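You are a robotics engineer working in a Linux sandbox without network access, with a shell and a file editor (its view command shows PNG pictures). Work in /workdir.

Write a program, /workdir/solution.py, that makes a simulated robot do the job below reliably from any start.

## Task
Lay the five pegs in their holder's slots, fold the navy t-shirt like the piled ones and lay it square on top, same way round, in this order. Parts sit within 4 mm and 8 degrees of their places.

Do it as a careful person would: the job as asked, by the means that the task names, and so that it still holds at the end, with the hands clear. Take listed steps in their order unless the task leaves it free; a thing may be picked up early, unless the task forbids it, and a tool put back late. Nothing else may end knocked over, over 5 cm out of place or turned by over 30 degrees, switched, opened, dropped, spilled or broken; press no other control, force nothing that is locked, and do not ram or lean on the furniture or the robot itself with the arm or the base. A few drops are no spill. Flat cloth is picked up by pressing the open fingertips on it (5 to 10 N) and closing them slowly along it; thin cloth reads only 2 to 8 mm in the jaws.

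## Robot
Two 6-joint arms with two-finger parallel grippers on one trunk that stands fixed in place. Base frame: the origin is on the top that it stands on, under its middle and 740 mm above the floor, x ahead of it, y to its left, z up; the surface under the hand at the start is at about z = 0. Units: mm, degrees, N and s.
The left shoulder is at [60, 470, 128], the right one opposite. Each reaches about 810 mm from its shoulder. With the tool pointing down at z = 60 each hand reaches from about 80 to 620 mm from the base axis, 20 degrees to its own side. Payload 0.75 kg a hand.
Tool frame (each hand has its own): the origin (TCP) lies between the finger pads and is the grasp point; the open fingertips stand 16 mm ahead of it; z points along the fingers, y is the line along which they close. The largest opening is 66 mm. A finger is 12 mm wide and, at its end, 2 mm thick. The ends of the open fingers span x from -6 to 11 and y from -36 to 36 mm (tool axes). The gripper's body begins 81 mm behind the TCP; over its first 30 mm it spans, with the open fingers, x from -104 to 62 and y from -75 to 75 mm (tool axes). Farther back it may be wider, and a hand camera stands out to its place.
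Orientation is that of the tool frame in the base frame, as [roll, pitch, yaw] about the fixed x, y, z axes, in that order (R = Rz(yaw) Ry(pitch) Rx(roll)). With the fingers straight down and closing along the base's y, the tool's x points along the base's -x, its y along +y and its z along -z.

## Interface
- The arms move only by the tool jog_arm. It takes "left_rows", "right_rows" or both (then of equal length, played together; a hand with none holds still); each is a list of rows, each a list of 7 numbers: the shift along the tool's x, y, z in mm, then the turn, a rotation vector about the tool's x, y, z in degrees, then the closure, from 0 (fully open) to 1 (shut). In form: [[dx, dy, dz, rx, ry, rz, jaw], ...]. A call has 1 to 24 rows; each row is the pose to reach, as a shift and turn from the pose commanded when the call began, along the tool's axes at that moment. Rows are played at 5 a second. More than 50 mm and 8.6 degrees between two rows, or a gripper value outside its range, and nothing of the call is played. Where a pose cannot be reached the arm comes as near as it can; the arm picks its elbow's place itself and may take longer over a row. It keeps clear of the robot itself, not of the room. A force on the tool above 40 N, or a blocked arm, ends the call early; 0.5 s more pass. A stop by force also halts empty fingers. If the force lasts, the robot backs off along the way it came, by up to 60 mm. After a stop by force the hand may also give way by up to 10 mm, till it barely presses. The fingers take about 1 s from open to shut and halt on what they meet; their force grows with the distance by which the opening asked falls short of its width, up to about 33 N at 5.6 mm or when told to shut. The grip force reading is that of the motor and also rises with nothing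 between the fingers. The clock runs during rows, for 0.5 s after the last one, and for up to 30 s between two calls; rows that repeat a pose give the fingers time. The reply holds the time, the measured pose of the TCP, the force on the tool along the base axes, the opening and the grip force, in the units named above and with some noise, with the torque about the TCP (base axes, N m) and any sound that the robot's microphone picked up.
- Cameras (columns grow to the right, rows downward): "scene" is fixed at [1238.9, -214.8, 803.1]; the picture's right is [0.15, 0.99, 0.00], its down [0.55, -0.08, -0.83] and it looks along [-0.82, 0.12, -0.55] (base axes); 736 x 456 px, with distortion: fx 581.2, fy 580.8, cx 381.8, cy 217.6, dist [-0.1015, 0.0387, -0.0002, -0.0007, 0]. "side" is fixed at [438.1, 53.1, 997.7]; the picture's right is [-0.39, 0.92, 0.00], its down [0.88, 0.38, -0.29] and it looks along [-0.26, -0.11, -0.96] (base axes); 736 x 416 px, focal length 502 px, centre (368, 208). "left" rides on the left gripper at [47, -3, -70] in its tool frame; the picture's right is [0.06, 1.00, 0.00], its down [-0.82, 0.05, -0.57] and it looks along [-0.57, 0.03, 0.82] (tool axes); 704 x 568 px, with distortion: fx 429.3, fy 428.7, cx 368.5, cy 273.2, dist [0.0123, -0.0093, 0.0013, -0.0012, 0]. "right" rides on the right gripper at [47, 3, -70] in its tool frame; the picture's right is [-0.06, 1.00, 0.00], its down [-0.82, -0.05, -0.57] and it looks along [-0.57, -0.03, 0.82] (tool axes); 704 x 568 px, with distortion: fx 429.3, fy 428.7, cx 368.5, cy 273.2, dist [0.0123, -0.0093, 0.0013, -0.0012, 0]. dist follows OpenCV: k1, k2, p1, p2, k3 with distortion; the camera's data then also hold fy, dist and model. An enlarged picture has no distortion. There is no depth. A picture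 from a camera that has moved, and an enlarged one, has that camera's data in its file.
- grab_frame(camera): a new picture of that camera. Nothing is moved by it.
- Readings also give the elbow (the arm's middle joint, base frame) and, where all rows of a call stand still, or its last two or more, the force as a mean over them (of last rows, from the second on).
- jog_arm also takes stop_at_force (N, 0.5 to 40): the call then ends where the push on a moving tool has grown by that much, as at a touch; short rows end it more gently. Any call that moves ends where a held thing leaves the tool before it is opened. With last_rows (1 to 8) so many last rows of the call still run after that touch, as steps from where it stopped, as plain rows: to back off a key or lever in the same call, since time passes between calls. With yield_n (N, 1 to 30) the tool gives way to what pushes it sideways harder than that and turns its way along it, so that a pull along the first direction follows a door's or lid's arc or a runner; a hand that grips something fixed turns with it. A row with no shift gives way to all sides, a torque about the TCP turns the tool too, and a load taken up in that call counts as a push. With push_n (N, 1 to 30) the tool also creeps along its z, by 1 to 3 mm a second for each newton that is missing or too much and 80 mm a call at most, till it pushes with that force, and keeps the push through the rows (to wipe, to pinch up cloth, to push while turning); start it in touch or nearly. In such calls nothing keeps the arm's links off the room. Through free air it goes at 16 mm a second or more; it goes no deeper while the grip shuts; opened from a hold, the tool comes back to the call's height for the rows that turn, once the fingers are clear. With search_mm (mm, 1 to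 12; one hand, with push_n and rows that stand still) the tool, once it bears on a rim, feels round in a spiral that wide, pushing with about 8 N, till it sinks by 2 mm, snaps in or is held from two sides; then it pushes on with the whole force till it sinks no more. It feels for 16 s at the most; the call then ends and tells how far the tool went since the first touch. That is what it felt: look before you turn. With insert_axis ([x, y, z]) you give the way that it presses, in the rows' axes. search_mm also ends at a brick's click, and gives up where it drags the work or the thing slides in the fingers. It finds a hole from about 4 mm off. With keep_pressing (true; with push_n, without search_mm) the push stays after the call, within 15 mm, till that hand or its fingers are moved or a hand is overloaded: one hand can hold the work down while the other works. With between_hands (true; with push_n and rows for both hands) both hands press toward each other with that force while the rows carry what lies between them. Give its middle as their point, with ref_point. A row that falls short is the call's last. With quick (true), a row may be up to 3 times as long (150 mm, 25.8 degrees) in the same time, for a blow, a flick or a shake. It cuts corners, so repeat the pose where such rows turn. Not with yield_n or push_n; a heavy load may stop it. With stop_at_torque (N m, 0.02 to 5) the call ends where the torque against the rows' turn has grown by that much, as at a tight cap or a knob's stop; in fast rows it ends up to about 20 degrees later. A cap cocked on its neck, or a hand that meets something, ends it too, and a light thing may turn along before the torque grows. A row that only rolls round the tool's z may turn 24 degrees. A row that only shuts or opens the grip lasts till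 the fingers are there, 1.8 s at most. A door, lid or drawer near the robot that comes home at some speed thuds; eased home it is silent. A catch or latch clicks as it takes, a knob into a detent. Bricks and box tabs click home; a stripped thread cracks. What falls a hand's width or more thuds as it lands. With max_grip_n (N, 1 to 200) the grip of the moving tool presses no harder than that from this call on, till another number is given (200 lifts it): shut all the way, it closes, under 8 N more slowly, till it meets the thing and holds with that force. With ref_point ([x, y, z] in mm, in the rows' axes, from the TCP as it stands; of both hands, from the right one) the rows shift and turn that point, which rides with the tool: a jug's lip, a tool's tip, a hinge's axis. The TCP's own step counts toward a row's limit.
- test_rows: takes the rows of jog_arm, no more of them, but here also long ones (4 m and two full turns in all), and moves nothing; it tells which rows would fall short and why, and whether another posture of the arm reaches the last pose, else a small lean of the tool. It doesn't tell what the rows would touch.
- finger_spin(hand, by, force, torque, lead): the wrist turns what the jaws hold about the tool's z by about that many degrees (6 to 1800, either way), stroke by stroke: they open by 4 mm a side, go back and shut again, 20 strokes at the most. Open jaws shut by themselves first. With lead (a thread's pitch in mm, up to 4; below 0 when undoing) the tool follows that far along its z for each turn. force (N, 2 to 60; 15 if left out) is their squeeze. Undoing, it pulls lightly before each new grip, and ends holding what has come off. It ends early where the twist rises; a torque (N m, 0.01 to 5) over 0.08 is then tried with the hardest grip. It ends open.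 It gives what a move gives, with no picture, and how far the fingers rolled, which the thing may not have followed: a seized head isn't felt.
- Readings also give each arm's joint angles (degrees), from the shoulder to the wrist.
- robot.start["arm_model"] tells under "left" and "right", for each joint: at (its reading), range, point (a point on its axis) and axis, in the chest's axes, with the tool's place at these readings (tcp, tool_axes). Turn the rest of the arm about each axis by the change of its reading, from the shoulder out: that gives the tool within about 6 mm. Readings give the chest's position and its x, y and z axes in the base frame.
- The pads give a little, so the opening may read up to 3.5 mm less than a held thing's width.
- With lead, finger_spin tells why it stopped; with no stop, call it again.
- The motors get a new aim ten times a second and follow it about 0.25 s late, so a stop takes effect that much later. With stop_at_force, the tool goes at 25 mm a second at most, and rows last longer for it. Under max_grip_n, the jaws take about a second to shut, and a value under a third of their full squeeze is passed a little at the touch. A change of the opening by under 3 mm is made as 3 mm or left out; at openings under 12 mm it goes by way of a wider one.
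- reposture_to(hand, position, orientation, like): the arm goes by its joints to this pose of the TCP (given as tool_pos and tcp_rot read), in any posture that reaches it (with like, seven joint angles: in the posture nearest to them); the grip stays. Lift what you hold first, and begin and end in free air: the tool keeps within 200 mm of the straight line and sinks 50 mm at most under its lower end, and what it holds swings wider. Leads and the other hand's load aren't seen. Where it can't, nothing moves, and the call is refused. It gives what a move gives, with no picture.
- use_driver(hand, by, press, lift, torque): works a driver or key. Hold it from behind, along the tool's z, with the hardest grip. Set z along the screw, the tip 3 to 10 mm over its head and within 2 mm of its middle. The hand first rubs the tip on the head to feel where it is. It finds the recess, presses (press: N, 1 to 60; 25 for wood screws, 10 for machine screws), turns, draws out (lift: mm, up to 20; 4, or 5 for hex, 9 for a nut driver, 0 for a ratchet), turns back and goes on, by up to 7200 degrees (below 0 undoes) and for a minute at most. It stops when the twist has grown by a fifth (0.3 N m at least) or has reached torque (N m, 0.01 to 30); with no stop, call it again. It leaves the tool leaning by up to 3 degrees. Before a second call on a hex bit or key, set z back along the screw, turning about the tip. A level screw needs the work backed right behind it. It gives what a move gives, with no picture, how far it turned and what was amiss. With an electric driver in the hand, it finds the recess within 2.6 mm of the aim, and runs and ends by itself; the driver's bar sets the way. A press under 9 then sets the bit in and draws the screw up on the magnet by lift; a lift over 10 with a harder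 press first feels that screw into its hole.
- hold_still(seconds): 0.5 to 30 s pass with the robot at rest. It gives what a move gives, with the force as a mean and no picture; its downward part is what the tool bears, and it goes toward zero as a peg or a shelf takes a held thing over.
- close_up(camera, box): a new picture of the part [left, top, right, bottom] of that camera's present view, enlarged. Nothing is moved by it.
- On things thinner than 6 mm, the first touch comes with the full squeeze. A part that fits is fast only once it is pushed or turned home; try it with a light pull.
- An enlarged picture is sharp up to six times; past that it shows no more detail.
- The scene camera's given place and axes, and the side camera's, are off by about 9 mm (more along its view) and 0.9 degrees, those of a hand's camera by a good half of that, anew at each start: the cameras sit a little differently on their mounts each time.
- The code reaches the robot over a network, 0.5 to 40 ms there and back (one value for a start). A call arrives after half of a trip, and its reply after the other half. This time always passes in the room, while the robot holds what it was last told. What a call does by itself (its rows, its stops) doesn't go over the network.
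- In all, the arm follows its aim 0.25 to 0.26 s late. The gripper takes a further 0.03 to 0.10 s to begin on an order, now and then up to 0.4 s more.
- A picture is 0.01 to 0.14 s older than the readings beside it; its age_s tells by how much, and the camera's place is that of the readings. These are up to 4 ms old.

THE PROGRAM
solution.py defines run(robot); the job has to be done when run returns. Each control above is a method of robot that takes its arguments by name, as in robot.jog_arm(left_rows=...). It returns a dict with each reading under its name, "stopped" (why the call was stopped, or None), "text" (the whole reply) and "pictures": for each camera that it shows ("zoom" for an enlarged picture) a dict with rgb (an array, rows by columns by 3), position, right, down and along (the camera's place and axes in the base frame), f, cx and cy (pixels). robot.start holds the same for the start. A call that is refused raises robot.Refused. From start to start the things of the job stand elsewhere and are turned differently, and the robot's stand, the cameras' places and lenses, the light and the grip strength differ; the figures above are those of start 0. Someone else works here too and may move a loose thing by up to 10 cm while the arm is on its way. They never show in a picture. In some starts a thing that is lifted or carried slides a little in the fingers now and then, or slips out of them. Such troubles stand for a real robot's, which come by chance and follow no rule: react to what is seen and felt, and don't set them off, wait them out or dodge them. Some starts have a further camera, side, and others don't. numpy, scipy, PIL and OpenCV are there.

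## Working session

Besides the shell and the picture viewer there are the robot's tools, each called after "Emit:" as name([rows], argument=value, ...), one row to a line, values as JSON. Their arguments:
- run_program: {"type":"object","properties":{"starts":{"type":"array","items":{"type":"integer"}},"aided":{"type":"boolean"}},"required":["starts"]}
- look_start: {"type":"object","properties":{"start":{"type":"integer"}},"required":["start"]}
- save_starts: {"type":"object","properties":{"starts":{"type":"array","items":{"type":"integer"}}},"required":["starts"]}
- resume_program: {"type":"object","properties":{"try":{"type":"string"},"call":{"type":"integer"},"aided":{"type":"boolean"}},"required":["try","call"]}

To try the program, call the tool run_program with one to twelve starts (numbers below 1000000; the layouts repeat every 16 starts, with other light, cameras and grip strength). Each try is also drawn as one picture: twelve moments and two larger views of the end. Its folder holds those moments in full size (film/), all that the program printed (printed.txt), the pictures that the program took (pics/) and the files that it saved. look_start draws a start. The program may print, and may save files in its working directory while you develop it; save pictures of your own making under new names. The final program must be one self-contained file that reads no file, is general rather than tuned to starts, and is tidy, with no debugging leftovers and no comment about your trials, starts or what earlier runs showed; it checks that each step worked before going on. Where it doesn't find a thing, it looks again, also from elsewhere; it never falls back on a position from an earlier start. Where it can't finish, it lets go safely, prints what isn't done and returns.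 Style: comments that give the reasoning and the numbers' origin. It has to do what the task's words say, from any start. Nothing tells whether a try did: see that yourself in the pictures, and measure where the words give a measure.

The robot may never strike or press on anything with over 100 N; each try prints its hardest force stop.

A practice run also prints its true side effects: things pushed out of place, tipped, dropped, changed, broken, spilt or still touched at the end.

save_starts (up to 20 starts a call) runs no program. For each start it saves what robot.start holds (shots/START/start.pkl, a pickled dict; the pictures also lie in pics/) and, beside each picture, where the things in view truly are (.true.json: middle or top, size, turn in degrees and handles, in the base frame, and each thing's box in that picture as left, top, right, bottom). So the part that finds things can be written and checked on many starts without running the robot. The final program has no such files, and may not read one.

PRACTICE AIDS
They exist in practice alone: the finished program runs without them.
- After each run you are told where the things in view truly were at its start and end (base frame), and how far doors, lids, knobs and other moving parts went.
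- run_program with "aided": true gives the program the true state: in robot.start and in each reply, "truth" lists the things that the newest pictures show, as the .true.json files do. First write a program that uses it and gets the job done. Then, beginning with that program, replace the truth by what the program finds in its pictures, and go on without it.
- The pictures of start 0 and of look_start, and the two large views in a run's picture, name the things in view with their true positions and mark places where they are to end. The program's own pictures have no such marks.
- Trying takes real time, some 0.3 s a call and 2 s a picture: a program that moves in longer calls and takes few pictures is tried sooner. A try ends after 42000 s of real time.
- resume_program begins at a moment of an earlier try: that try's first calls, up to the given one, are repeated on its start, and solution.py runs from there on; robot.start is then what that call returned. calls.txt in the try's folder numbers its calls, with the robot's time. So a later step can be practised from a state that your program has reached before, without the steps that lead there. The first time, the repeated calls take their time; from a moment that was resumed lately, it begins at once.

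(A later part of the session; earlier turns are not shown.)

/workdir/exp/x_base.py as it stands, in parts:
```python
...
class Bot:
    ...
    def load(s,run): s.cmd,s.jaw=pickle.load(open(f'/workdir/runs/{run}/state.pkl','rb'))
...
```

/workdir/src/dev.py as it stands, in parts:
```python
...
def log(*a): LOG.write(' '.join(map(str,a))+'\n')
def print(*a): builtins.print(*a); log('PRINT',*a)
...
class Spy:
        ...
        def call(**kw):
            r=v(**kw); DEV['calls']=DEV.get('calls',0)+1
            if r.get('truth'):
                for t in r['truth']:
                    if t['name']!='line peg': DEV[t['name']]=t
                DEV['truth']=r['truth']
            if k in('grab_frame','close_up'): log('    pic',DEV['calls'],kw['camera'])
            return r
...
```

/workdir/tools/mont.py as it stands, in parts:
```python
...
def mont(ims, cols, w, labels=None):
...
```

```bash
cd /workdir && cat tools/lib.py tools/build.py tools/mont.py; ls runs | tail -14; grep -v "^CAL" runs/011_start2/log.txt | sed -n 30,130p | cut -c1-200
```

```text
import sys, glob, pickle, json, time, os
sys.path.insert(0,'/workdir/tools')
from mont import mont
exec(''.join(open(f).read() for f in sorted(glob.glob('/workdir/src/[0-8]*.py'))))
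np.set_printoptions(precision=1,suppress=True,linewidth=200)
log=print
class Run:
    def __init__(s,d,state='state'):
        s.d=f'/workdir/runs/{d}'; s.st=pickle.load(open(f'{s.d}/{state}.pkl' if '/' not in state else f'/workdir/runs/{state}.pkl','rb')); start=pickle.load(open('/workdir/shots/0/start.pkl','rb')); s.cams={}
        for n,c in s.st['cams'].items():
            arm=None
            if n!='scene': arm=Arm(n,start); arm.__dict__.update(s.st['arms'][n])
            cam=s.cams[n]=Camera(n,arm); cam.errors[:]=c['errors']; cam.wood_samples=c['wood_samples']; cam.fingers=c['fingers']
    def files(s,cam=''): return sorted(glob.glob(f'{s.d}/pics/*{cam}.png'))
    def view(s,n):
        f=n if isinstance(n,str) else glob.glob(f'{s.d}/pics/{n:03d}_*.png')[0]
        p=json.load(open(f[:-4]+'.json')); p['rgb']=cv2.imread(f)[...,::-1].copy(); return View(s.cams[os.path.basename(f)[:-4].split('_')[1]],p)
def rectify(v,pose,z,half=(60,100),res=6):
    g=np.stack(np.meshgrid(np.arange(-half[1],half[1],1/res),np.arange(-half[0],half[0],1/res)),-1)[...,::-1]
    return v.sample(v.rgb[...,::-1],carry(pose,at_height(g,z))).clip(0,255).astype('u1')
#!/usr/bin/env python3
"""build.py [final | extra files...]: joins src/NN_*.py into solution.py"""
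import sys, glob, re
parts=[open(f).read() for f in sorted(glob.glob('/workdir/src/[0-9]*.py'))]
if sys.argv[1:]==['final']:
    text=''.join(l for l in ''.join(parts).splitlines(True) if not l.rstrip().endswith('#dev'))
else:
    text=''.join(parts)+'\n\n'+open('/workdir/src/dev.py').read()+''.join(open(f).read() for f in sys.argv[1:])
compile(text,'solution.py','exec'); open('/workdir/solution.py','w').write(text); print(len(text.splitlines()),'lines')
#!/usr/bin/env python3
"""mont.py out cols width files..."""
import sys, cv2, numpy as np, os
def mont(ims, cols, w, labels=None):
    out=[]
    for k,im in enumerate(ims):
        im=cv2.resize(im,(w,int(round(im.shape[0]*w/im.shape[1]))),interpolation=cv2.INTER_AREA)
        if labels: cv2.putText(im,labels[k],(4,16),0,0.5,(0,0,0),3); cv2.putText(im,labels[k],(4,16),0,0.5,(0,255,255),1)
        out.append(im)
    rows=[]
    for i in range(0,len(out),cols):
        r=out[i:i+cols]; h=max(x.shape[0] for x in r)
        R=np.zeros((h,w*cols,3),np.uint8)
        for j,x in enumerate(r): R[:x.shape[0],j*w:(j+1)*w]=x
        rows.append(R)
    return np.vstack(rows)
if __name__=='__main__':
    fs=sys.argv[4:]
    cv2.imwrite(sys.argv[1],mont([cv2.imread(f) for f in fs],int(sys.argv[2]),int(sys.argv[3]),[os.path.basename(f)[:-4] for f in fs]))
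010_start0
010_start5
011_start0
011_start1
011_start10
011_start13
011_start14
011_start15
011_start2
011_start3
011_start4
011_start6
011_start7
011_start8
    t=57.0 w=133 #24 n=7 r tip=[ 358.6 -146.2  200.4] miss=[-0.6 -2.   2.8] F=[-5.2 -5.6 -3. ] w=66.0
    pic 25 right
solve 38 6 13.2 4
    t=63.2 w=150 #26 n=15 r tip=[ 451.6 -220.3  235.8] miss=[ 0.8  0.7 -4.5] F=[ 0.   0.1 -1.1] w=66.0
    pic 27 right
solve 41 6 17.0 12
    t=70.2 w=169 #28 n=15 r tip=[333.9 -34.5 210.1] miss=[ 1.1 -0.1  0.1] F=[ 0.5  0.6 -1. ] w=66.0
    pic 29 right
solve 44 6 17.3 4
    t=78.3 w=187 #30 n=24 r tip=[ 190.8 -325.2  264.5] miss=[0.8 1.7 0.4] F=[-0.4  0.3 -1.2] w=66.0
    t=79.1 w=188 #31 n=1 r tip=[ 190.8 -325.3  264.5] miss=[0.8 1.6 0.4] F=[0.  0.6 0. ] w=66.0
    pic 32 right
solve 49 6 17.9 3
    t=83.8 w=206 #33 n=8 r tip=[ 266.2 -177.2  162.3] miss=[-0.7 -1.9  0.6] F=[-1.9 -3.1 -1.6] w=66.0
    pic 34 right
solve 51 6 18.5 3
    t=88.4 w=220 #35 n=10 r tip=[ 271.2 -501.7  300.5] miss=[ 1.2 -1.7  0.5] F=[-1.5  0.  -3.2] w=66.0
solve 51 6 21.5 4
solve 51 6 18.0 3
    t=113.1 w=354 #36 n=12 r tip=[ 295.5 -117.6  152.8] miss=[-1.3 -1.9  1.5] F=[-2.3 -3.9 -1.1] w=66.0
    pic 37 right
    t=117.1 w=358 #38 n=16 r tip=[ 362.3 -202.4  148.1] miss=[ 0.3 -0.2 -3.2] F=[-0.5  0.6 -1.2] w=66.0
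    pic 39 right
filled [False, False, False, False, False] holder [ 372.9 -126.5    0. ] 171.8
    pic 40 scene
peg [384.1  22.    0. ] -39 right (18.11561370051236, 141.25098339981488, 0, -5)
    t=119.6 w=365 #41 n=1 r tip=[ 362.3 -202.6  150.9] miss=[ 0.3 -0.4 -0.4] F=[ 1.8  1.3 -1.5] w=66.0
    t=122.5 w=367 #42 n=12 r tip=[380.9  19.7  68.4] miss=[0.  1.8 8.6] F=[-0.1  0.3  2.5] w=66.0
    pic 43 right
  sighted [384.2  22.2   0. ] -38.7 ('err', array([0.2, 1.2]), 0.3)
    t=123.8 w=370 #44 n=2 r tip=[382.7  22.7  24.4] miss=[-1.4  0.5 -0.1] F=[-0.8  1.2  1.2] w=31.8
    t=124.8 w=371 #45 n=2 r tip=[383.4  22.8   6.2] miss=[-0.8  0.6 -0.3] F=[1.3 0.6 1.7] w=31.8
    t=125.5 w=371 #46 n=1 r tip=[382.9  22.3   5.2] miss=[-1.3  0.1 -1.3] F=[-1.3 -2.1 -0.6] w=18.6
    t=126.4 w=372 #47 n=2 r tip=[383.7  22.5  42.3] miss=[-0.4  0.4 -4.2] F=[-0.2  1.  -2.2] w=18.6
    pic 48 right
  in hand 0.89 0.96 [ 0.6 -0.   2.7] [-0.1 -1.9  0.4]
    t=131.8 w=379 #49 n=23 r tip=[379.  -93.1  47.5] miss=[-0.3 -0.  -5.1] F=[ 0.9  1.4 -1.1] w=18.6
    pic 50 right
  in hand 0.82 0.93 [-0.7  0.3 -1.1] [-0.   0.8  0.1]
  servo [-0.2 -0.3 44.4] [-0.2  0.4 43.5] holder [ 373.2 -126.8   -0.4] 151
    t=133.6 w=382 #51 n=4 r tip=[377.4 -93.1  29. ] miss=[-1.7 -0.  -1.3] F=[0.1 0.3 1.3] w=18.6
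    t=134.4 w=383 #52 n=1 r tip=[379.  -92.7  30.3] miss=[-0.1  0.4 -0.1] F=[-2.9 -3.2 -0.6] w=18.6
    pic 53 right
  in hand 0.84 0.93 [-0.1  0.2 -0.4] [ 0.   1.  -0.1]
  servo [-0.4 -0.2 27. ] [-0.4 -0.2 25.6] holder [ 373.1 -126.5   -0.4] 111
    t=135.4 w=385 #54 n=2 r tip=[380.2 -91.7  22.2] miss=[1.2 1.  1.4] F=[-1.8 -2.   0.6] w=18.6
    t=136.1 w=386 #55 n=1 r tip=[379.4 -92.7  21. ] miss=[ 0.4 -0.   0.2] F=[0.4 1.7 0.4] w=18.6
    pic 56 right
  in hand 0.85 0.92 [-0.   0.1 -0.1] [ 0.   0.1 -0. ]
  servo [-1.1 -0.2 16.9] [-1.1 -0.2 16.9] holder [ 372.4 -126.7   -0.5] 93
    t=137.0 w=388 #57 n=1 r tip=[378.8 -93.7  20.9] miss=[ 0.4 -0.9 -0.1] F=[1.6 1.9 0. ] w=18.6
    t=137.8 w=389 #58 n=1 r tip=[378.6 -93.3  18.4] miss=[ 0.2 -0.5 -2.6] F=[ 3.8  3.2 -1.2] w=18.6
    t=138.5 w=390 #59 n=1 r tip=[378.4 -93.1  20.5] miss=[-0.1 -0.3 -0.5] F=[ 0.3  0.4 -1.9] w=18.6
    pic 60 right
  in hand 0.85 0.92 [0.1 0.  0. ] [ 0. -0.  0.]
  servo [-0.2  0.2 16.3] [-0.2  0.1 16.6] holder [ 372.3 -126.7   -0.5] 91
    t=139.6 w=392 #61 n=2 r tip=[379.3 -93.7  12.4] miss=[ 1.  -0.9  0.5] F=[0.1 0.  1.2] w=18.6
    pic 62 right
  in hand 0.85 0.88 [-0.6  0.3  0.5] [-0.  -0.9  0.2]
  servo [-1.6  1.   8.4] [-1.6  1.   9.3] holder [ 372.3 -126.6   -0.3] 76
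    t=141.0 w=395 #63 n=3 r tip=[377.7 -92.8  38.3] miss=[-0.6 -0.1 -3.6] F=[-0.1  1.  -4. ] w=19.5
    t=143.3 w=398 #64 n=6 r tip=[ 296.1 -113.5  146.2] miss=[-0.6  1.6 -5.1] F=[ 1.3  2.6 -1.8] w=19.5
    pic 65 right
    t=146.9 w=403 #66 n=10 r tip=[ 269.7 -500.5  300.3] miss=[-0.3 -0.5  0.3] F=[-1.6 -0.3 -2.6] w=19.5
    pic 67 scene
PRINT pegs: the holder is not to be seen
    t=149.4 w=409 #68 n=2 l tip=[270.8 499.2 300. ] miss=[ 0.8 -0.8 -0. ] F=[ 0.  -1.5 -0.4] w=66.0
    t=150.3 w=410 #69 n=2 r tip=[ 270.  -499.8  300.3] miss=[-0.   0.2  0.3] F=[ 2.   1.1 -0.2] w=19.5
PRINT pegs: the holder is not to be seen
    t=151.4 w=411 #70 n=2 l tip=[270.8 499.3 299.9] miss=[ 0.8 -0.7 -0.1] F=[ 0.5 -0.3  0.9] w=66.0
    t=152.4 w=412 #71 n=2 r tip=[ 269.5 -499.2  300.3] miss=[-0.5  0.8  0.3] F=[ 0.4 -0.8 -1.6] w=19.5
PRINT pegs: the holder is not to be seen
    t=153.6 w=413 #72 n=2 l tip=[270.5 499.8 300.6] miss=[ 0.5 -0.2  0.6] F=[-0.2 -1.  -0.4] w=66.0
    t=154.6 w=414 #73 n=2 r tip=[ 270.  -499.4  300.2] miss=[-0.   0.6  0.2] F=[ 0.7  0.1 -0.6] w=19.8
PRINT pegs: the holder is not to be seen
    t=155.8 w=416 #74 n=2 l tip=[270.4 499.8 300.6] miss=[ 0.4 -0.2  0.6] F=[-0.9  0.1 -0.2] w=66.0
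    t=156.7 w=417 #75 n=2 r tip=[ 270.  -500.1  300.4] miss=[-0.  -0.1  0.4] F=[ 0.4 -0.6 -0.5] w=19.8
PRINT pegs: the holder is not to be seen
    t=157.9 w=419 #76 n=2 l tip=[270.4 499.8 300.7] miss=[ 0.4 -0.2  0.7] F=[-0.2 -0.1 -0.7] w=66.0
    t=158.9 w=420 #77 n=2 r tip=[ 270.2 -499.4  300.3] miss=[0.2 0.6 0.3] F=[ 0.6 -0.5 -1.3] w=19.8
PRINT pegs: the holder is not to be seen
    t=160.1 w=421 #78 n=2 l tip=[270.4 499.8 300.7] miss=[ 0.4 -0.2  0.7] F=[-0.3 -1.1 -1.5] w=66.0
    t=161.2 w=423 #79 n=2 r tip=[ 270.1 -500.   300.3] miss=[0.1 0.  0.3] F=[ 0.5  0.2 -0.4] w=19.8
PRINT pegs: the holder is not to be seen
    t=162.5 w=424 #80 n=2 l tip=[270.9 499.9 300.7] miss=[ 0.9 -0.1  0.7] F=[-0.4  0.2  0.4] w=66.0
    t=164.0 w=426 #81 n=2 r tip=[ 269.6 -500.   300.4] miss=[-0.4 -0.   0.4] F=[ 1.   0.1 -0.8] w=19.8
PRINT pegs: the holder is not to be seen
    t=165.2 w=428 #82 n=2 l tip=[270.5 499.9 300.5] miss=[ 0.5 -0.1  0.5] F=[-0.3  0.2 -0.6] w=66.0
    t=166.2 w=429 #83 n=2 r tip=[ 269.5 -499.2  300.2] miss=[-0.5  0.8  0.2] F=[-0.2 -0.6 -1. ] w=19.8
PRINT pegs: the holder is not to be seen
    t=167.5 w=431 #84 n=2 l tip=[270.4 499.9 300.5] miss=[ 0.4 -0.1  0.5] F=[ 0.2  0.  -0.6] w=66.0
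    t=168.6 w=432 #85 n=2 r tip=[ 269.8 -499.2  300.1] miss=[-0.2  0.8  0.1] F=[ 0.8 -0.4  0. ] w=19.8
PRINT pegs: the holder is not to be seen
    t=169.8 w=433 #86 n=2 l tip=[270.4 499.9 300.6] miss=[ 0.4 -0.1  0.6] F=[-0.6 -0.4 -0.8] w=66.0
    t=170.9 w=434 #87 n=2 r tip=[ 270.  -499.2  300.1] miss=[-0.   0.8  0.1] F=[ 0.5  0.6 -1.4] w=19.8
PRINT pegs: the holder is not to be seen
    t=172.1 w=436 #88 n=2 l tip=[270.5 499.9 300.6] miss=[ 0.5 -0.1  0.6] F=[ 0.2 -0.6 -1.3] w=66.0
    t=173.0 w=437 #89 n=2 r tip=[ 269.8 -500.1  300.1] miss=[-0.2 -0.1  0.1] F=[1.1 0.3 0. ] w=19.8
PRINT pegs: the holder is not to be seen
    t=174.3 w=439 #90 n=2 l tip=[270.4 499.9 300.6] miss=[ 0.4 -0.1  0.6] F=[-0.2 -1.   0.2] w=66.0
    t=175.4 w=440 #91 n=2 r tip=[ 270.2 -499.5  300.1] miss=[0.2 0.5 0.1] F=[ 0.5 -0.4 -1. ] w=19.8
```

```bash
cd /workdir && for d in runs/010_* runs/011_*; do echo $d; awk '/^peg /{f=1} /in hand/{if(f){printf "%s | ", $0; f=0}}' $d/log.txt | sed 's/in hand//g; s/  */ /g' | cut -c1-420; echo; done; python3 -c "
import json;d=json.load(open('shots/0/pics/000_scene.true.json'));print(d if not isinstance(d,list) else d[:3])" | cut -c1-1500
```

```text
runs/010_start0
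 0.8 1.0 [-0.6 0.1 -1.3] [-0. 3. 0.] | 0.83 1.0 [ 1.8 -0.1 0.5] [ 0. -0.5 -0.1] | 0.75 1.0 [ 2.7 -0.2 -0.7] [ 0. -0.8 -0.3] | 0.78 1.0 [-3.4 0.1 -4.5] [-0. 5.5 0. ] | 0.32 0.89 [ 35.2 0.6 -23. ] [ 0. 0.6 -0.6] | 0.37 0.94 [ 28.2 1.2 -26.5] [ -0.1 -13.1 0.4] | 0.74 1.0 [-1. -0.3 -3.5] [-0.1 4.1 -0.1] | 0.83 1.0 [ 1.7 -0.1 0.9] [-0. -0.5 0.3] | 

runs/010_start5
 0.86 0.99 [-4.6 0.3 0.7] [ 0. 4. -0.2] | 0.78 1.0 [ 1.1 -0.3 -1.3] [-0. -0.3 -0.5] | 0.82 1.0 [-3.1 0.4 -3.6] [0. 4.6 0.3] | 0.86 1.0 [ 3.2 -0.3 1.9] [ 0. -1.1 -0.4] | 0.73 1.0 [ 4.3 0.2 -1.4] [-0. -0.3 0.2] | 0.85 1.0 [-2.8 0.3 -2.6] [ 0. 3.8 -0.1] | 

runs/011_start0
 0.83 0.98 [0.7 0. 2.2] [-0. 0.2 -0.7] | 0.89 0.96 [-0.2 -0.1 1.9] [-0. 0.8 0.4] | 0.87 0.91 [ 0.2 -0.2 0.7] [ 0. 0. -0.1] | 0.85 0.91 [-0.2 0.2 0.5] [-0. -0.1 -0. ] | 0.58 0.85 [ 29.9 0.3 -11.6] [ 0. -25.4 -1.1] | 0.68 0.82 [ 14.8 -0.1 -12.5] [ 0.1 -48.1 1.5] | 0.81 0.92 [-3.5 -0.1 5.5] [ 0. 10.9 -0.8] | 

runs/011_start1
 0.88 0.94 [ 0.6 -0.2 2.2] [ 0. 0.3 -0.1] | 0.87 0.94 [-0.5 -0.2 1.2] [ 0. 0.3 -0.2] | 

runs/011_start10
 0.88 0.96 [-0.6 -0.1 1.3] [0. 1.1 0.2] | 

runs/011_start13
 0.88 0.94 [ 1.6 -0. 2.1] [-0. -0.6 -0.4] | 

runs/011_start14
 0.87 0.99 [-1.8 -0.2 2.1] [ 0. 1. -0.3] | 0.88 0.97 [ 1.5 -0.1 0.9] [ 0. 0.4 -0.4] | 0.86 0.93 [-0.9 0.1 3.8] [-0. 0.5 0.5] | 

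runs/011_start15
 0.88 0.97 [1. 0. 0.9] [-0. -0.8 -0.2] | 

runs/011_start2
 0.89 0.96 [ 0.6 -0. 2.7] [-0.1 -1.9 0.4] | 

runs/011_start3
 0.88 0.98 [-1.3 -0.1 1.8] [ 0. 0.2 -0.1] | 

runs/011_start4
 0.86 0.96 [-0.2 0.1 1.3] [-0. -0.1 0.2] | 0.79 0.95 [-1.8 0. 1.5] [-0. 6.4 -0.2] | 

runs/011_start6
 0.76 0.88 [0.8 0. 0.8] [-0. 0.5 -0. ] | 0.78 0.95 [-4.5 0.1 2.7] [-0. 6.5 0.4] | 0.75 0.96 [-2.3 0.1 2.9] [-0. 6.2 -0.6] | 0.7 0.95 [1.7 0. 1.7] [ 0. -0. 0.] | 0.76 0.86 [-1.7 0.3 3.8] [-0.1 4.2 2.5] | 0.91 0.96 [-4. -0.1 15.6] [-0.1 2. 1.3] | 0.8 0.92 [ 0.3 -0.1 1.4] [0. 1.4 0.1] | 0.77 0.87 [-1.9 0.1 4.4] [ 0. 0.4 -0.1] | 0.67 0.98 [-4.8 -0. -0.1] [-0. -7.2 -0.5] | 0.81 0.88 [ 1.3 -0.1 5.6] [0. 0.7 0.2] | 0.72 0.9

runs/011_start7
 0.87 0.93 [0.6 0.1 1. ] [-0. 0.3 0.1] | 0.89 0.95 [-0.2 0. 0.9] [-0. 0.4 -0.4] | 

runs/011_start8
 0.87 0.94 [ 2. 0. -0.3] [0. 0.5 0.5] | 0.88 0.95 [-0.6 -0. 2. ] [-0. 0. -0.1] | 

{'time_s': 0.0, 'things': [{'name': 'peg holder', 'centre': [325.0, -342.0, 8.0], 'size': [92.0, 176.0, 15.0], 'yaw': -177.0, 'tilt': 0, 'foot_top_z': [0.0, 15.0], 'box': [211, 284, 302, 330]}, {'name': 'line peg', 'centre': [430.0, 59.0, 8.0], 'size': [76.0, 23.0, 16.0], 'yaw': 112.0, 'tilt': 0, 'foot_top_z': [0.0, 16.0], 'box': [441, 313, 478, 337]}, {'name': 'line peg', 'centre': [368.0, -62.0, 8.0], 'size': [76.0, 23.0, 16.0], 'yaw': 111.0, 'tilt': 0, 'foot_top_z': [0.0, 16.0], 'box': [376, 298, 412, 320]}, {'name': 'line peg', 'centre': [438.0, -167.0, 8.0], 'size': [76.0, 23.0, 16.0], 'yaw': -122.0, 'tilt': 0, 'foot_top_z': [0.0, 16.0], 'box': [328, 327, 367, 350]}, {'name': 'line peg', 'centre': [212.0, 54.0, 8.0], 'size': [76.0, 23.0, 16.0], 'yaw': -133.0, 'tilt': 0, 'foot_top_z': [0.0, 16.0], 'box': [418, 248, 451, 268]}, {'name': 'line peg', 'centre': [240.0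, -16.0, 8.0], 'size': [76.0, 23.0, 16.0], 'yaw': 10.0, 'tilt': 0, 'foot_top_z': [0.0, 16.0], 'box': [396, 254, 414, 281]}, {'name': 'navy t-shirt', 'centre': [371.0, 252.0, 26.0], 'corners': [[375.0, 103.0, 8.0], [497.0, 278.0, 5.0], [372.0, 386.0, 30.0], [254.0, 224.0, 3.0]], 'top_z': 80.0, 'own_corners': [[427.0, 272.0, 6.0], [398.0, 227.0, 2.0], [363.0, 286.0, 1.0], [363.0, 106.0, 7.0]], 'lies_open': 0.2, 'neck': [329.0, 216.0, 2.0], 'box': [473, 252, 603, 337]}]}
```

```bash
cd /workdir && grep -v "^CAL" runs/011_start0/log.txt | awk '/^filled/{f=1} f' | grep -v "pic \|in hand" | head -120 | cut -c1-150
```

```text
filled [False, False, False, False, False] holder [ 322.  -343.9    0. ] 3.4
peg [ 435.2 -168.2    0. ] -123 right (1.4528501838232528, 56.928188316134595, 0, 0)
    t=111.0 w=331 #39 n=1 r tip=[ 319.  -268.3  152.8] miss=[ 1.4 -0.7  1.5] F=[-2.5 -1.9 -1.4] w=66.1
    t=116.2 w=335 #40 n=23 r tip=[ 439.9 -167.3   63.8] miss=[4.8 0.9 3.8] F=[1.5 0.2 1.1] w=66.1
  sighted [ 434.9 -167.2    0. ] -122.1 ('err', array([-3.1, -0.2]), -0.1)
    t=117.3 w=337 #42 n=2 r tip=[ 436.9 -167.8   21.8] miss=[ 2.  -0.6 -2.7] F=[ 0.  -0.1  0.8] w=32.5
    t=118.1 w=337 #43 n=1 r tip=[ 434.8 -167.2   22.9] miss=[-0.1  0.  -1.6] F=[ 0.3 -0.5 -2.3] w=32.5
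    t=119.0 w=338 #44 n=2 r tip=[ 434.4 -167.3    4.5] miss=[-0.5 -0.1 -2. ] F=[-0.7 -0.4  1.4] w=32.5
    t=119.8 w=339 #45 n=1 r tip=[ 436.  -165.9    8.7] miss=[1.2 1.3 2.2] F=[-2.9 -1.7 -1.1] w=32.5
    t=120.5 w=339 #46 n=1 r tip=[ 436.4 -165.8    8.8] miss=[1.6 1.4 2.3] F=[2.3 1.6 0.4] w=18.5
    t=121.4 w=340 #47 n=2 r tip=[ 435.  -166.5   45.5] miss=[ 0.1  0.7 -1. ] F=[-0.5  1.  -2.7] w=18.5
    t=124.4 w=345 #49 n=11 r tip=[ 330.5 -408.4   55.9] miss=[ 1.7  3.2 -0.7] F=[3.8 0.3 0.1] w=18.5
  servo [-3.4 -2.7 48.9] [-3.4 -2.5 48.5] holder [ 321.  -343.2    0.2] 89
    t=126.1 w=349 #51 n=4 r tip=[ 327.1 -409.1   33. ] miss=[-0.4  1.9 -1.1] F=[0.4 0.  2. ] w=18.5
    t=126.8 w=349 #52 n=1 r tip=[ 327.6 -410.4   34.1] miss=[ 0.1  0.6 -0. ] F=[ 1.9  1.3 -1.9] w=18.5
  servo [-0.6 -0.6 26.7] [-0.6 -0.4 26.6] holder [ 320.7 -343.2    0.4] 54
    t=127.9 w=352 #54 n=2 r tip=[ 326.2 -411.9   24.6] miss=[-0.9 -1.   0.2] F=[1.2 0.  2. ] w=18.5
    t=128.7 w=352 #55 n=1 r tip=[ 327.4 -411.3   24.4] miss=[ 0.3 -0.4  0. ] F=[ 3.3 -0.2 -0.5] w=18.5
  servo [ 0.4  0.9 17.6] [ 0.4  0.8 18.2] holder [ 320.8 -343.2    0. ] 47
    t=129.5 w=354 #57 n=1 r tip=[ 327.5 -411.    23.8] miss=[-0.  -0.2  0.4] F=[ 3.5  0.6 -0.4] w=18.5
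  servo [ 0.3  0.6 17.4] [ 0.3  0.3 18. ] holder [ 320.8 -343.3   -0.1] 46
    t=130.7 w=356 #59 n=2 r tip=[ 327.4 -411.4   14.9] miss=[-0.2 -0.5  1. ] F=[ 0.3 -0.4  2. ] w=18.5
  servo [ 4.3  1.3 12.9] [ 4.2  0.3 10.2] holder [ 320.8 -343.1    0. ] 42
    t=131.9 w=359 #61 n=2 r tip=[ 334.4 -408.4   21.5] miss=[2.6 1.8 1.3] F=[-3.  -0.2  0.3] w=18.5
    t=132.7 w=360 #62 n=1 r tip=[ 331.5 -411.2   19.4] miss=[-0.3 -1.  -0.8] F=[ 2.7  1.  -1.1] w=18.5
    t=133.4 w=361 #63 n=1 r tip=[ 331.1 -409.7   20. ] miss=[-0.7  0.5 -0.3] F=[ 0.2  0.7 -2.5] w=18.5
PRINT pegs: the holder is hidden or gone
    t=134.8 w=364 #65 n=2 l tip=[271.1 500.9 303. ] miss=[1.1 0.9 3. ] F=[0.9 0.  0.9] w=66.1
    t=135.8 w=365 #66 n=1 r tip=[ 332.2 -410.4   17.6] miss=[ 0.4 -0.1  0.1] F=[0.6 0.6 0.2] w=18.5
    t=137.2 w=366 #67 n=4 r tip=[ 332.6 -410.7  132.8] miss=[ 0.8 -0.5  2.8] F=[ 0.  -0.8 -1.7] w=29.4
    t=138.9 w=367 #68 n=6 r tip=[ 242.6 -348.5  155.5] miss=[-1.8 -1.   4.2] F=[-0.2 -0.1 -1.3] w=65.5
    t=143.1 w=371 #70 n=16 r tip=[ 328.8 -420.2  152. ] miss=[-0.3 -0.   0.7] F=[-0.1 -0.1 -0.3] w=65.5
  slot 0 0.87 [0.2 0.7 1.1] [-0.7  1.3  1.7]
filled [True, False, False, False, False] holder [ 324.7 -343.8    0. ] 5.2
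peg [363.3 -61.4   0. ] 110 right (2.4248679915272815, 110.4063419635571, 0, 0)
    t=145.0 w=375 #73 n=1 r tip=[ 329.5 -421.1  151.6] miss=[ 0.4 -0.9  0.3] F=[-2.4 -0.9 -0.9] w=65.5
    t=148.2 w=377 #74 n=13 r tip=[362.  -62.9  66.7] miss=[-1.3 -1.5  6.7] F=[-0.5 -0.2  1. ] w=65.5
  sighted [363.7 -62.    0. ] 111.0 ('err', array([-4.3,  0. ]), 0.0)
    t=149.4 w=379 #76 n=2 r tip=[363.4 -62.9  26.7] miss=[-0.3 -0.9  2.2] F=[0.1 0.4 1.5] w=32.2
    t=150.1 w=380 #77 n=1 r tip=[364.2 -62.1  26.7] miss=[ 0.5 -0.2  2.2] F=[-4.3 -4.2  0.2] w=32.2
    t=150.9 w=380 #78 n=1 r tip=[363.  -63.5  20.6] miss=[-0.8 -1.6 -3.9] F=[ 2.3  2.6 -0.4] w=32.2
    t=151.6 w=381 #79 n=1 r tip=[363.5 -62.1  25.9] miss=[-0.2 -0.1  1.4] F=[-1.1 -1.1 -1.5] w=32.2
    t=152.6 w=382 #80 n=2 r tip=[363.7 -62.2   8.4] miss=[-0.  -0.3  1.9] F=[0.2 0.3 1.1] w=32.2
    t=153.8 w=383 #81 n=1 r tip=[363.9 -61.5   8.6] miss=[0.2 0.5 2.1] F=[-0.9 -0.4  3.2] w=18.2
    t=154.8 w=384 #82 n=2 r tip=[363.5 -62.1  47.7] miss=[-0.2 -0.1  1.2] F=[ 1.   0.6 -2. ] w=18.2
    t=159.0 w=389 #84 n=17 r tip=[ 330.7 -375.3   56.6] miss=[ 2.5  2.2 -0.1] F=[ 3.   1.3 -1.1] w=18.2
  servo [ 4.1  1.4 49. ] [ 4.1  1.8 49.9] holder [ 323.5 -343.7   -0.1] 99
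    t=160.8 w=392 #86 n=4 r tip=[ 325.3 -377.7   33.6] miss=[-1.5 -0.1 -0.2] F=[ 0.5 -0.1  1.5] w=18.2
  servo [-1.7 -0.  26.7] [-1.7 -0.1 26.7] holder [ 323.8 -343.4   -0.2] 70
    t=161.9 w=394 #88 n=2 r tip=[ 326.7 -377.1   25.3] miss=[-0.3  0.2  1.5] F=[0.  0.5 1.5] w=18.2
    t=162.7 w=395 #89 n=1 r tip=[ 326.5 -377.9   23.4] miss=[-0.6 -0.6 -0.5] F=[-1.3 -0.8  0.5] w=18.2
    t=163.4 w=396 #90 n=1 r tip=[ 327.6 -376.6   23.5] miss=[ 0.5  0.6 -0.3] F=[ 1.6  1.1 -1.5] w=18.2
  servo [ 0.3  0.6 17. ] [ 0.3  0.4 16.1] holder [ 323.7 -343.5    0.2] 62
    t=164.5 w=398 #92 n=2 r tip=[ 328.1 -377.6   15.4] miss=[ 1.2 -0.3  0.6] F=[-0.1  0.3  1.5] w=18.2
  servo [ 0.9 -0.7 10.6] [ 0.8 -0.6  8.7] holder [ 324.4 -343.6   -0.4] 62
    t=165.8 w=400 #94 n=3 r tip=[ 330.2 -377.2   45.6] miss=[3.3 0.1 0.8] F=[-0.3  0.3 -1.9] w=24.1
    t=167.6 w=402 #95 n=6 r tip=[ 250.5 -348.2  154.1] miss=[2.3 2.2 2.8] F=[ 1.6  0.6 -0.4] w=66.1
    t=171.6 w=405 #97 n=16 r tip=[ 317.4 -271.9  153.1] miss=[ 0.1 -1.3  1.8] F=[-2.  -2.1 -0.8] w=66.1
  slot 0 0.86 [-0.9  0.1  0.3] [ 0.2  1.1 -0.8]
  slot 1 0.82 [-0.9  0.1  1.2] [0.2 4.  0.6]
filled [True, True, False, False, False] holder [ 324.1 -346.9    0. ] 4.8
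peg [235.3 -17.2   0. ] 10 right (2.4773926699995377, 9.735974497060734, 0, 0)
    t=174.0 w=411 #100 n=1 r tip=[ 318.  -271.4  151.8] miss=[ 0.7 -0.7  0.5] F=[-1.4 -2.   0.9] w=66.1
    t=178.0 w=414 #101 n=17 r tip=[239.  -14.7  65.2] miss=[3.7 2.5 5.2] F=[0.6 1.2 0.8] w=66.1
  sighted [234.8 -18.3   0. ] 9.9 ('err', array([-5.2, -2.3]), -0.1)
    t=179.2 w=416 #103 n=2 r tip=[237.2 -18.3  24.2] miss=[ 2.4 -0.  -0.3] F=[ 0.1 -0.1  1.1] w=31.8
    t=180.0 w=417 #104 n=1 r tip=[233.9 -18.   22.9] miss=[-0.9  0.3 -1.6] F=[0.9 2.7 0. ] w=31.8
    t=180.9 w=417 #105 n=2 r tip=[234.6 -17.    7.9] miss=[-0.2  1.3  1.4] F=[0.4 0.4 0.8] w=31.8
    t=181.7 w=418 #106 n=1 r tip=[234.3 -17.7   7. ] miss=[-0.6  0.6  0.5] F=[0.3 2.4 3.4] w=18.2
    t=182.6 w=419 #107 n=2 r tip=[234.4 -17.9  45.7] miss=[-0.5  0.4 -0.8] F=[-0.1  0.9 -3.1] w=18.2
    t=186.1 w=424 #109 n=14 r tip=[ 324.  -345.8   58.1] miss=[0.6 1.  1.7] F=[ 1.5  1.3 -0.9] w=18.2
PRINT pegs: the holder is hidden or gone
    t=187.6 w=427 #111 n=2 l tip=[270.1 500.5 301.4] miss=[0.1 0.5 1.4] F=[-0.1 -0.6  0. ] w=66.1
    t=189.9 w=430 #112 n=1 r tip=[ 322.7 -345.9   17.1] miss=[-0.7  0.9 -0.4] F=[0.1 1.5 2. ] w=18.2
    t=191.3 w=431 #113 n=4 r tip=[ 324.4 -344.9  130.8] miss=[1.  1.8 0.8] F=[ 0.4 -0.9 -1.6] w=30.4
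    t=192.8 w=432 #114 n=5 r tip=[ 251.4 -352.1  152.3] miss=[3.6 1.1 1. ] F=[2.2 1.1 1.6] w=65.8
    t=197.0 w=436 #116 n=16 r tip=[ 332.2 -420.8  152.9] miss=[1.6 2.4 1.6] F=[0.5 0.8 0.2] w=65.8
  slot 0 0.86 [-1.   0.3  0.7] [0.4 1.  2. ]
  slot 1 0.83 [-0.9  0.7  0.9] [0.3 4.1 0.2]
  slot 2 0.83 [-1.   0.2  0.7] [ 1.   0.9 -1.8]
filled [True, True, True, False, False] holder [ 324.2 -347.     0. ] 4.7
peg [205.9  56.2   0. ] -133 right (1.6753736229535647, 47.49209795468451, 0, 0)
    t=199.9 w=444 #119 n=1 r tip=[ 330.2 -421.7  151.8] miss=[-0.3  1.5  0.5] F=[1.7 0.9 0.6] w=65.8
    t=203.7 w=446 #120 n=16 r tip=[207.   59.2  66.7] miss=[1.1 3.  6.7] F=[0.3 1.4 2.1] w=65.8
  sighted [206.8  51.5   0. ] -132.6 ('err', array([-5.2, -2.5]), 0.4)
    t=204.9 w=449 #122 n=2 r tip=[206.8  54.6  26.4] miss=[-0.1  3.1  1.9] F=[-0.3  0.6  1. ] w=32.2
    t=205.6 w=449 #123 n=1 r tip=[206.3  52.8  20.4] miss=[-0.5  1.3 -4.1] F=[ 1.6  6.9 -1.4] w=32.2
    t=206.4 w=450 #124 n=1 r tip=[205.4  51.4  22.7] miss=[-1.5 -0.1 -1.8] F=[ 1.9  8.  -0.6] w=32.2
    t=207.1 w=451 #125 n=1 r tip=[206.5  50.1  23.9] miss=[-0.3 -1.4 -0.6] F=[ 0.  -0.3 -1.4] w=32.2
    t=208.3 w=452 #126 n=2 r tip=[207.9  50.3  10.3] miss=[ 1.1 -1.3  3.8] F=[1.  0.  1.1] w=32.2
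    t=209.0 w=452 #127 n=1 r tip=[207.3  51.9  11.8] miss=[0.5 0.4 5.3] F=[-2.5 -6.5  0.1] w=32.2
    t=210.3 w=453 #128 n=1 r tip=[207.   52.9  11.6] miss=[0.2 1.4 5.1] F=[0.5 3.2 7.8] w=18.2
    t=211.3 w=455 #129 n=2 r tip=[204.8  50.5  45.8] miss=[-2.  -1.  -0.7] F=[ 0.5  1.2 -2.8] w=18.2
    t=215.1 w=460 #131 n=15 r tip=[ 318.4 -312.1   61.6] miss=[-3.9  0.8  0.5] F=[ 0.3  0.1 -0.6] w=18.2
  servo [ 3.  -0.9 50.3] [ 3.  -0.9 48.8] holder [ 324.  -346.8   -0. ] 95
    t=216.8 w=463 #133 n=4 r tip=[ 317.7 -311.1   37.8] miss=[-4.   1.7 -1.2] F=[1.  1.6 1.8] w=18.2
    t=217.6 w=464 #134 n=1 r tip=[ 320.8 -313.6   38.8] miss=[-0.9 -0.8 -0.3] F=[-1.6 -0.7 -0.3] w=18.2
  servo [ 1.2  0.1 26.9] [ 1.2  0.4 27. ] holder [ 324.4 -346.8    0.2] 77
    t=218.7 w=466 #136 n=2 r tip=[ 320.1 -312.7   28.3] miss=[-1.9  0.2 -0.9] F=[0.6 0.6 1.1] w=18.2
    t=219.5 w=467 #137 n=1 r tip=[ 323.7 -314.3   29.5] miss=[ 1.6 -1.3  0.3] F=[-1.3  0.3 -0.6] w=18.2
    t=220.2 w=468 #138 n=1 r tip=[ 323.  -314.8   29.7] miss=[ 1.  -1.9  0.5] F=[1.6 0.7 0.2] w=18.2
  servo [-1.6  2.3 17.6] [-1.6  1.8 17.6] holder [ 323.5 -346.9    0.2] 66
    t=221.1 w=470 #140 n=1 r tip=[ 322.2 -314.5   29.4] miss=[ 1.1 -1.7  0.6] F=[-0.9 -1.6  0.1] w=18.2
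    t=221.9 w=471 #141 n=1 r tip=[ 321.2 -313.6   29.3] miss=[ 0.1 -0.9  0.5] F=[-2.4 -1.1  0.2] w=18.2
    t=222.7 w=472 #142 n=1 r tip=[ 322.1 -312.7   29.2] miss=[1.  0.  0.3] F=[ 0.8  0.9 -0.3] w=18.2
  servo [-0.9  0.2 17.6] [-0.9 -0.2 18.6] holder [ 323.5 -346.9    0.2] 74
    t=223.9 w=474 #144 n=2 r tip=[ 322.  -312.2   23.8] miss=[1.1 0.6 4.5] F=[-0.7 -1.9 15.5] w=18.2
  servo [-1.4 -0.3 16. ] [-1.4 -0.3 13.3] holder [ 323.4 -346.9    0.1] 69
    t=225.1 w=477 #146 n=2 r tip=[ 322.2 -310.9   28.8] miss=[1.3 1.7 2.5] F=[-2.4  0.  -0.6] w=18.2
    t=225.8 w=478 #147 n=1 r tip=[ 318.6 -314.2   25.2] miss=[-2.3 -1.7 -1. ] F=[0.4 0.3 0.9] w=18.2
    t=226.7 w=479 #148 n=1 r tip=[ 322.6 -311.8   27.6] miss=[1.7 0.7 1.4] F=[-3.1 -2.  -0.1] w=18.2
  servo [-1.7 -0.2 18.4] [-1.7 -0.3 18.1] holder [ 323.5 -346.6    0.2] 67
    t=227.6 w=481 #150 n=1 r tip=[ 320.6 -312.7   25.8] miss=[-0.2 -0.3 -0.5] F=[ 1.9  1.4 -0.1] w=18.2
  servo [ 0.2 -0.3 17.2] [ 0.2  0.1 16.8] holder [ 323.3 -347.1    0.2] 69
    t=228.7 w=484 #152 n=2 r tip=[ 321.  -312.    23.9] miss=[0.2 0.8 6.8] F=[-7.6 -3.6 21.3] w=18.2
  servo [-0.3 -0.9 15.7] [-0.4 -0.5 14.1] holder [ 323.6 -347.    -0.1] 66
    t=229.9 w=487 #154 n=2 r tip=[ 323.3 -311.1   27.3] miss=[2.2 1.7 1.4] F=[ 0.1  1.6 -2.5] w=18.2
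    t=230.7 w=488 #155 n=1 r tip=[ 321.2 -313.5   25.8] miss=[ 0.1 -0.7 -0.1] F=[ 3.4  1.8 -0.7] w=18.2
    t=231.4 w=489 #156 n=1 r tip=[ 321.3 -313.    25.8] miss=[ 0.2 -0.3 -0.2] F=[ 0.5  0.2 -0.7] w=18.2
  servo [ 2.   1.1 17.3] [ 2.   2.1 16. ] holder [ 325.6 -345.8    0.2] 75
```

```bash
cd /workdir && cat > tools/pic.py <<'EOF'
#!/usr/bin/env python3
"""pic.py run cols width call... : montage of the pictures taken at these call numbers (a-b ranges allowed)"""
import sys, glob, re, cv2
sys.path.insert(0,'/workdir/tools')
from mont import mont
def pics(run):
    d=f'/workdir/runs/{run}'
    calls=[int(l.split()[1]) for l in open(d+'/log.txt') if l.strip().startswith('pic ')]
    fs=[f for f in sorted(glob.glob(d+'/pics/*.png'),key=lambda f:int(f.split('/')[-1].split('_')[0])) if not f.split('/')[-1].startswith('000')]
    return dict(zip(calls,fs[-len(calls):] if len(fs)>len(calls) else fs))
if __name__=='__main__':
    P=pics(sys.argv[1]); want=[]
    for a in sys.argv[4:]:
        lo,_,hi=a.partition('-'); want+=[c for c in P if int(lo)<=c<=int(hi or lo)]
    cv2.imwrite('/workdir/v/m.png',mont([cv2.imread(P[c]) for c in want],int(sys.argv[2]),int(sys.argv[3]),[str(c) for c in want])); print(want)
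EOF
chmod +x tools/pic.py; python3 tools/pic.py 011_start0 3 600 60 64 110 143 145 153
```

```text
[60, 64, 110, 143, 145, 153]
```

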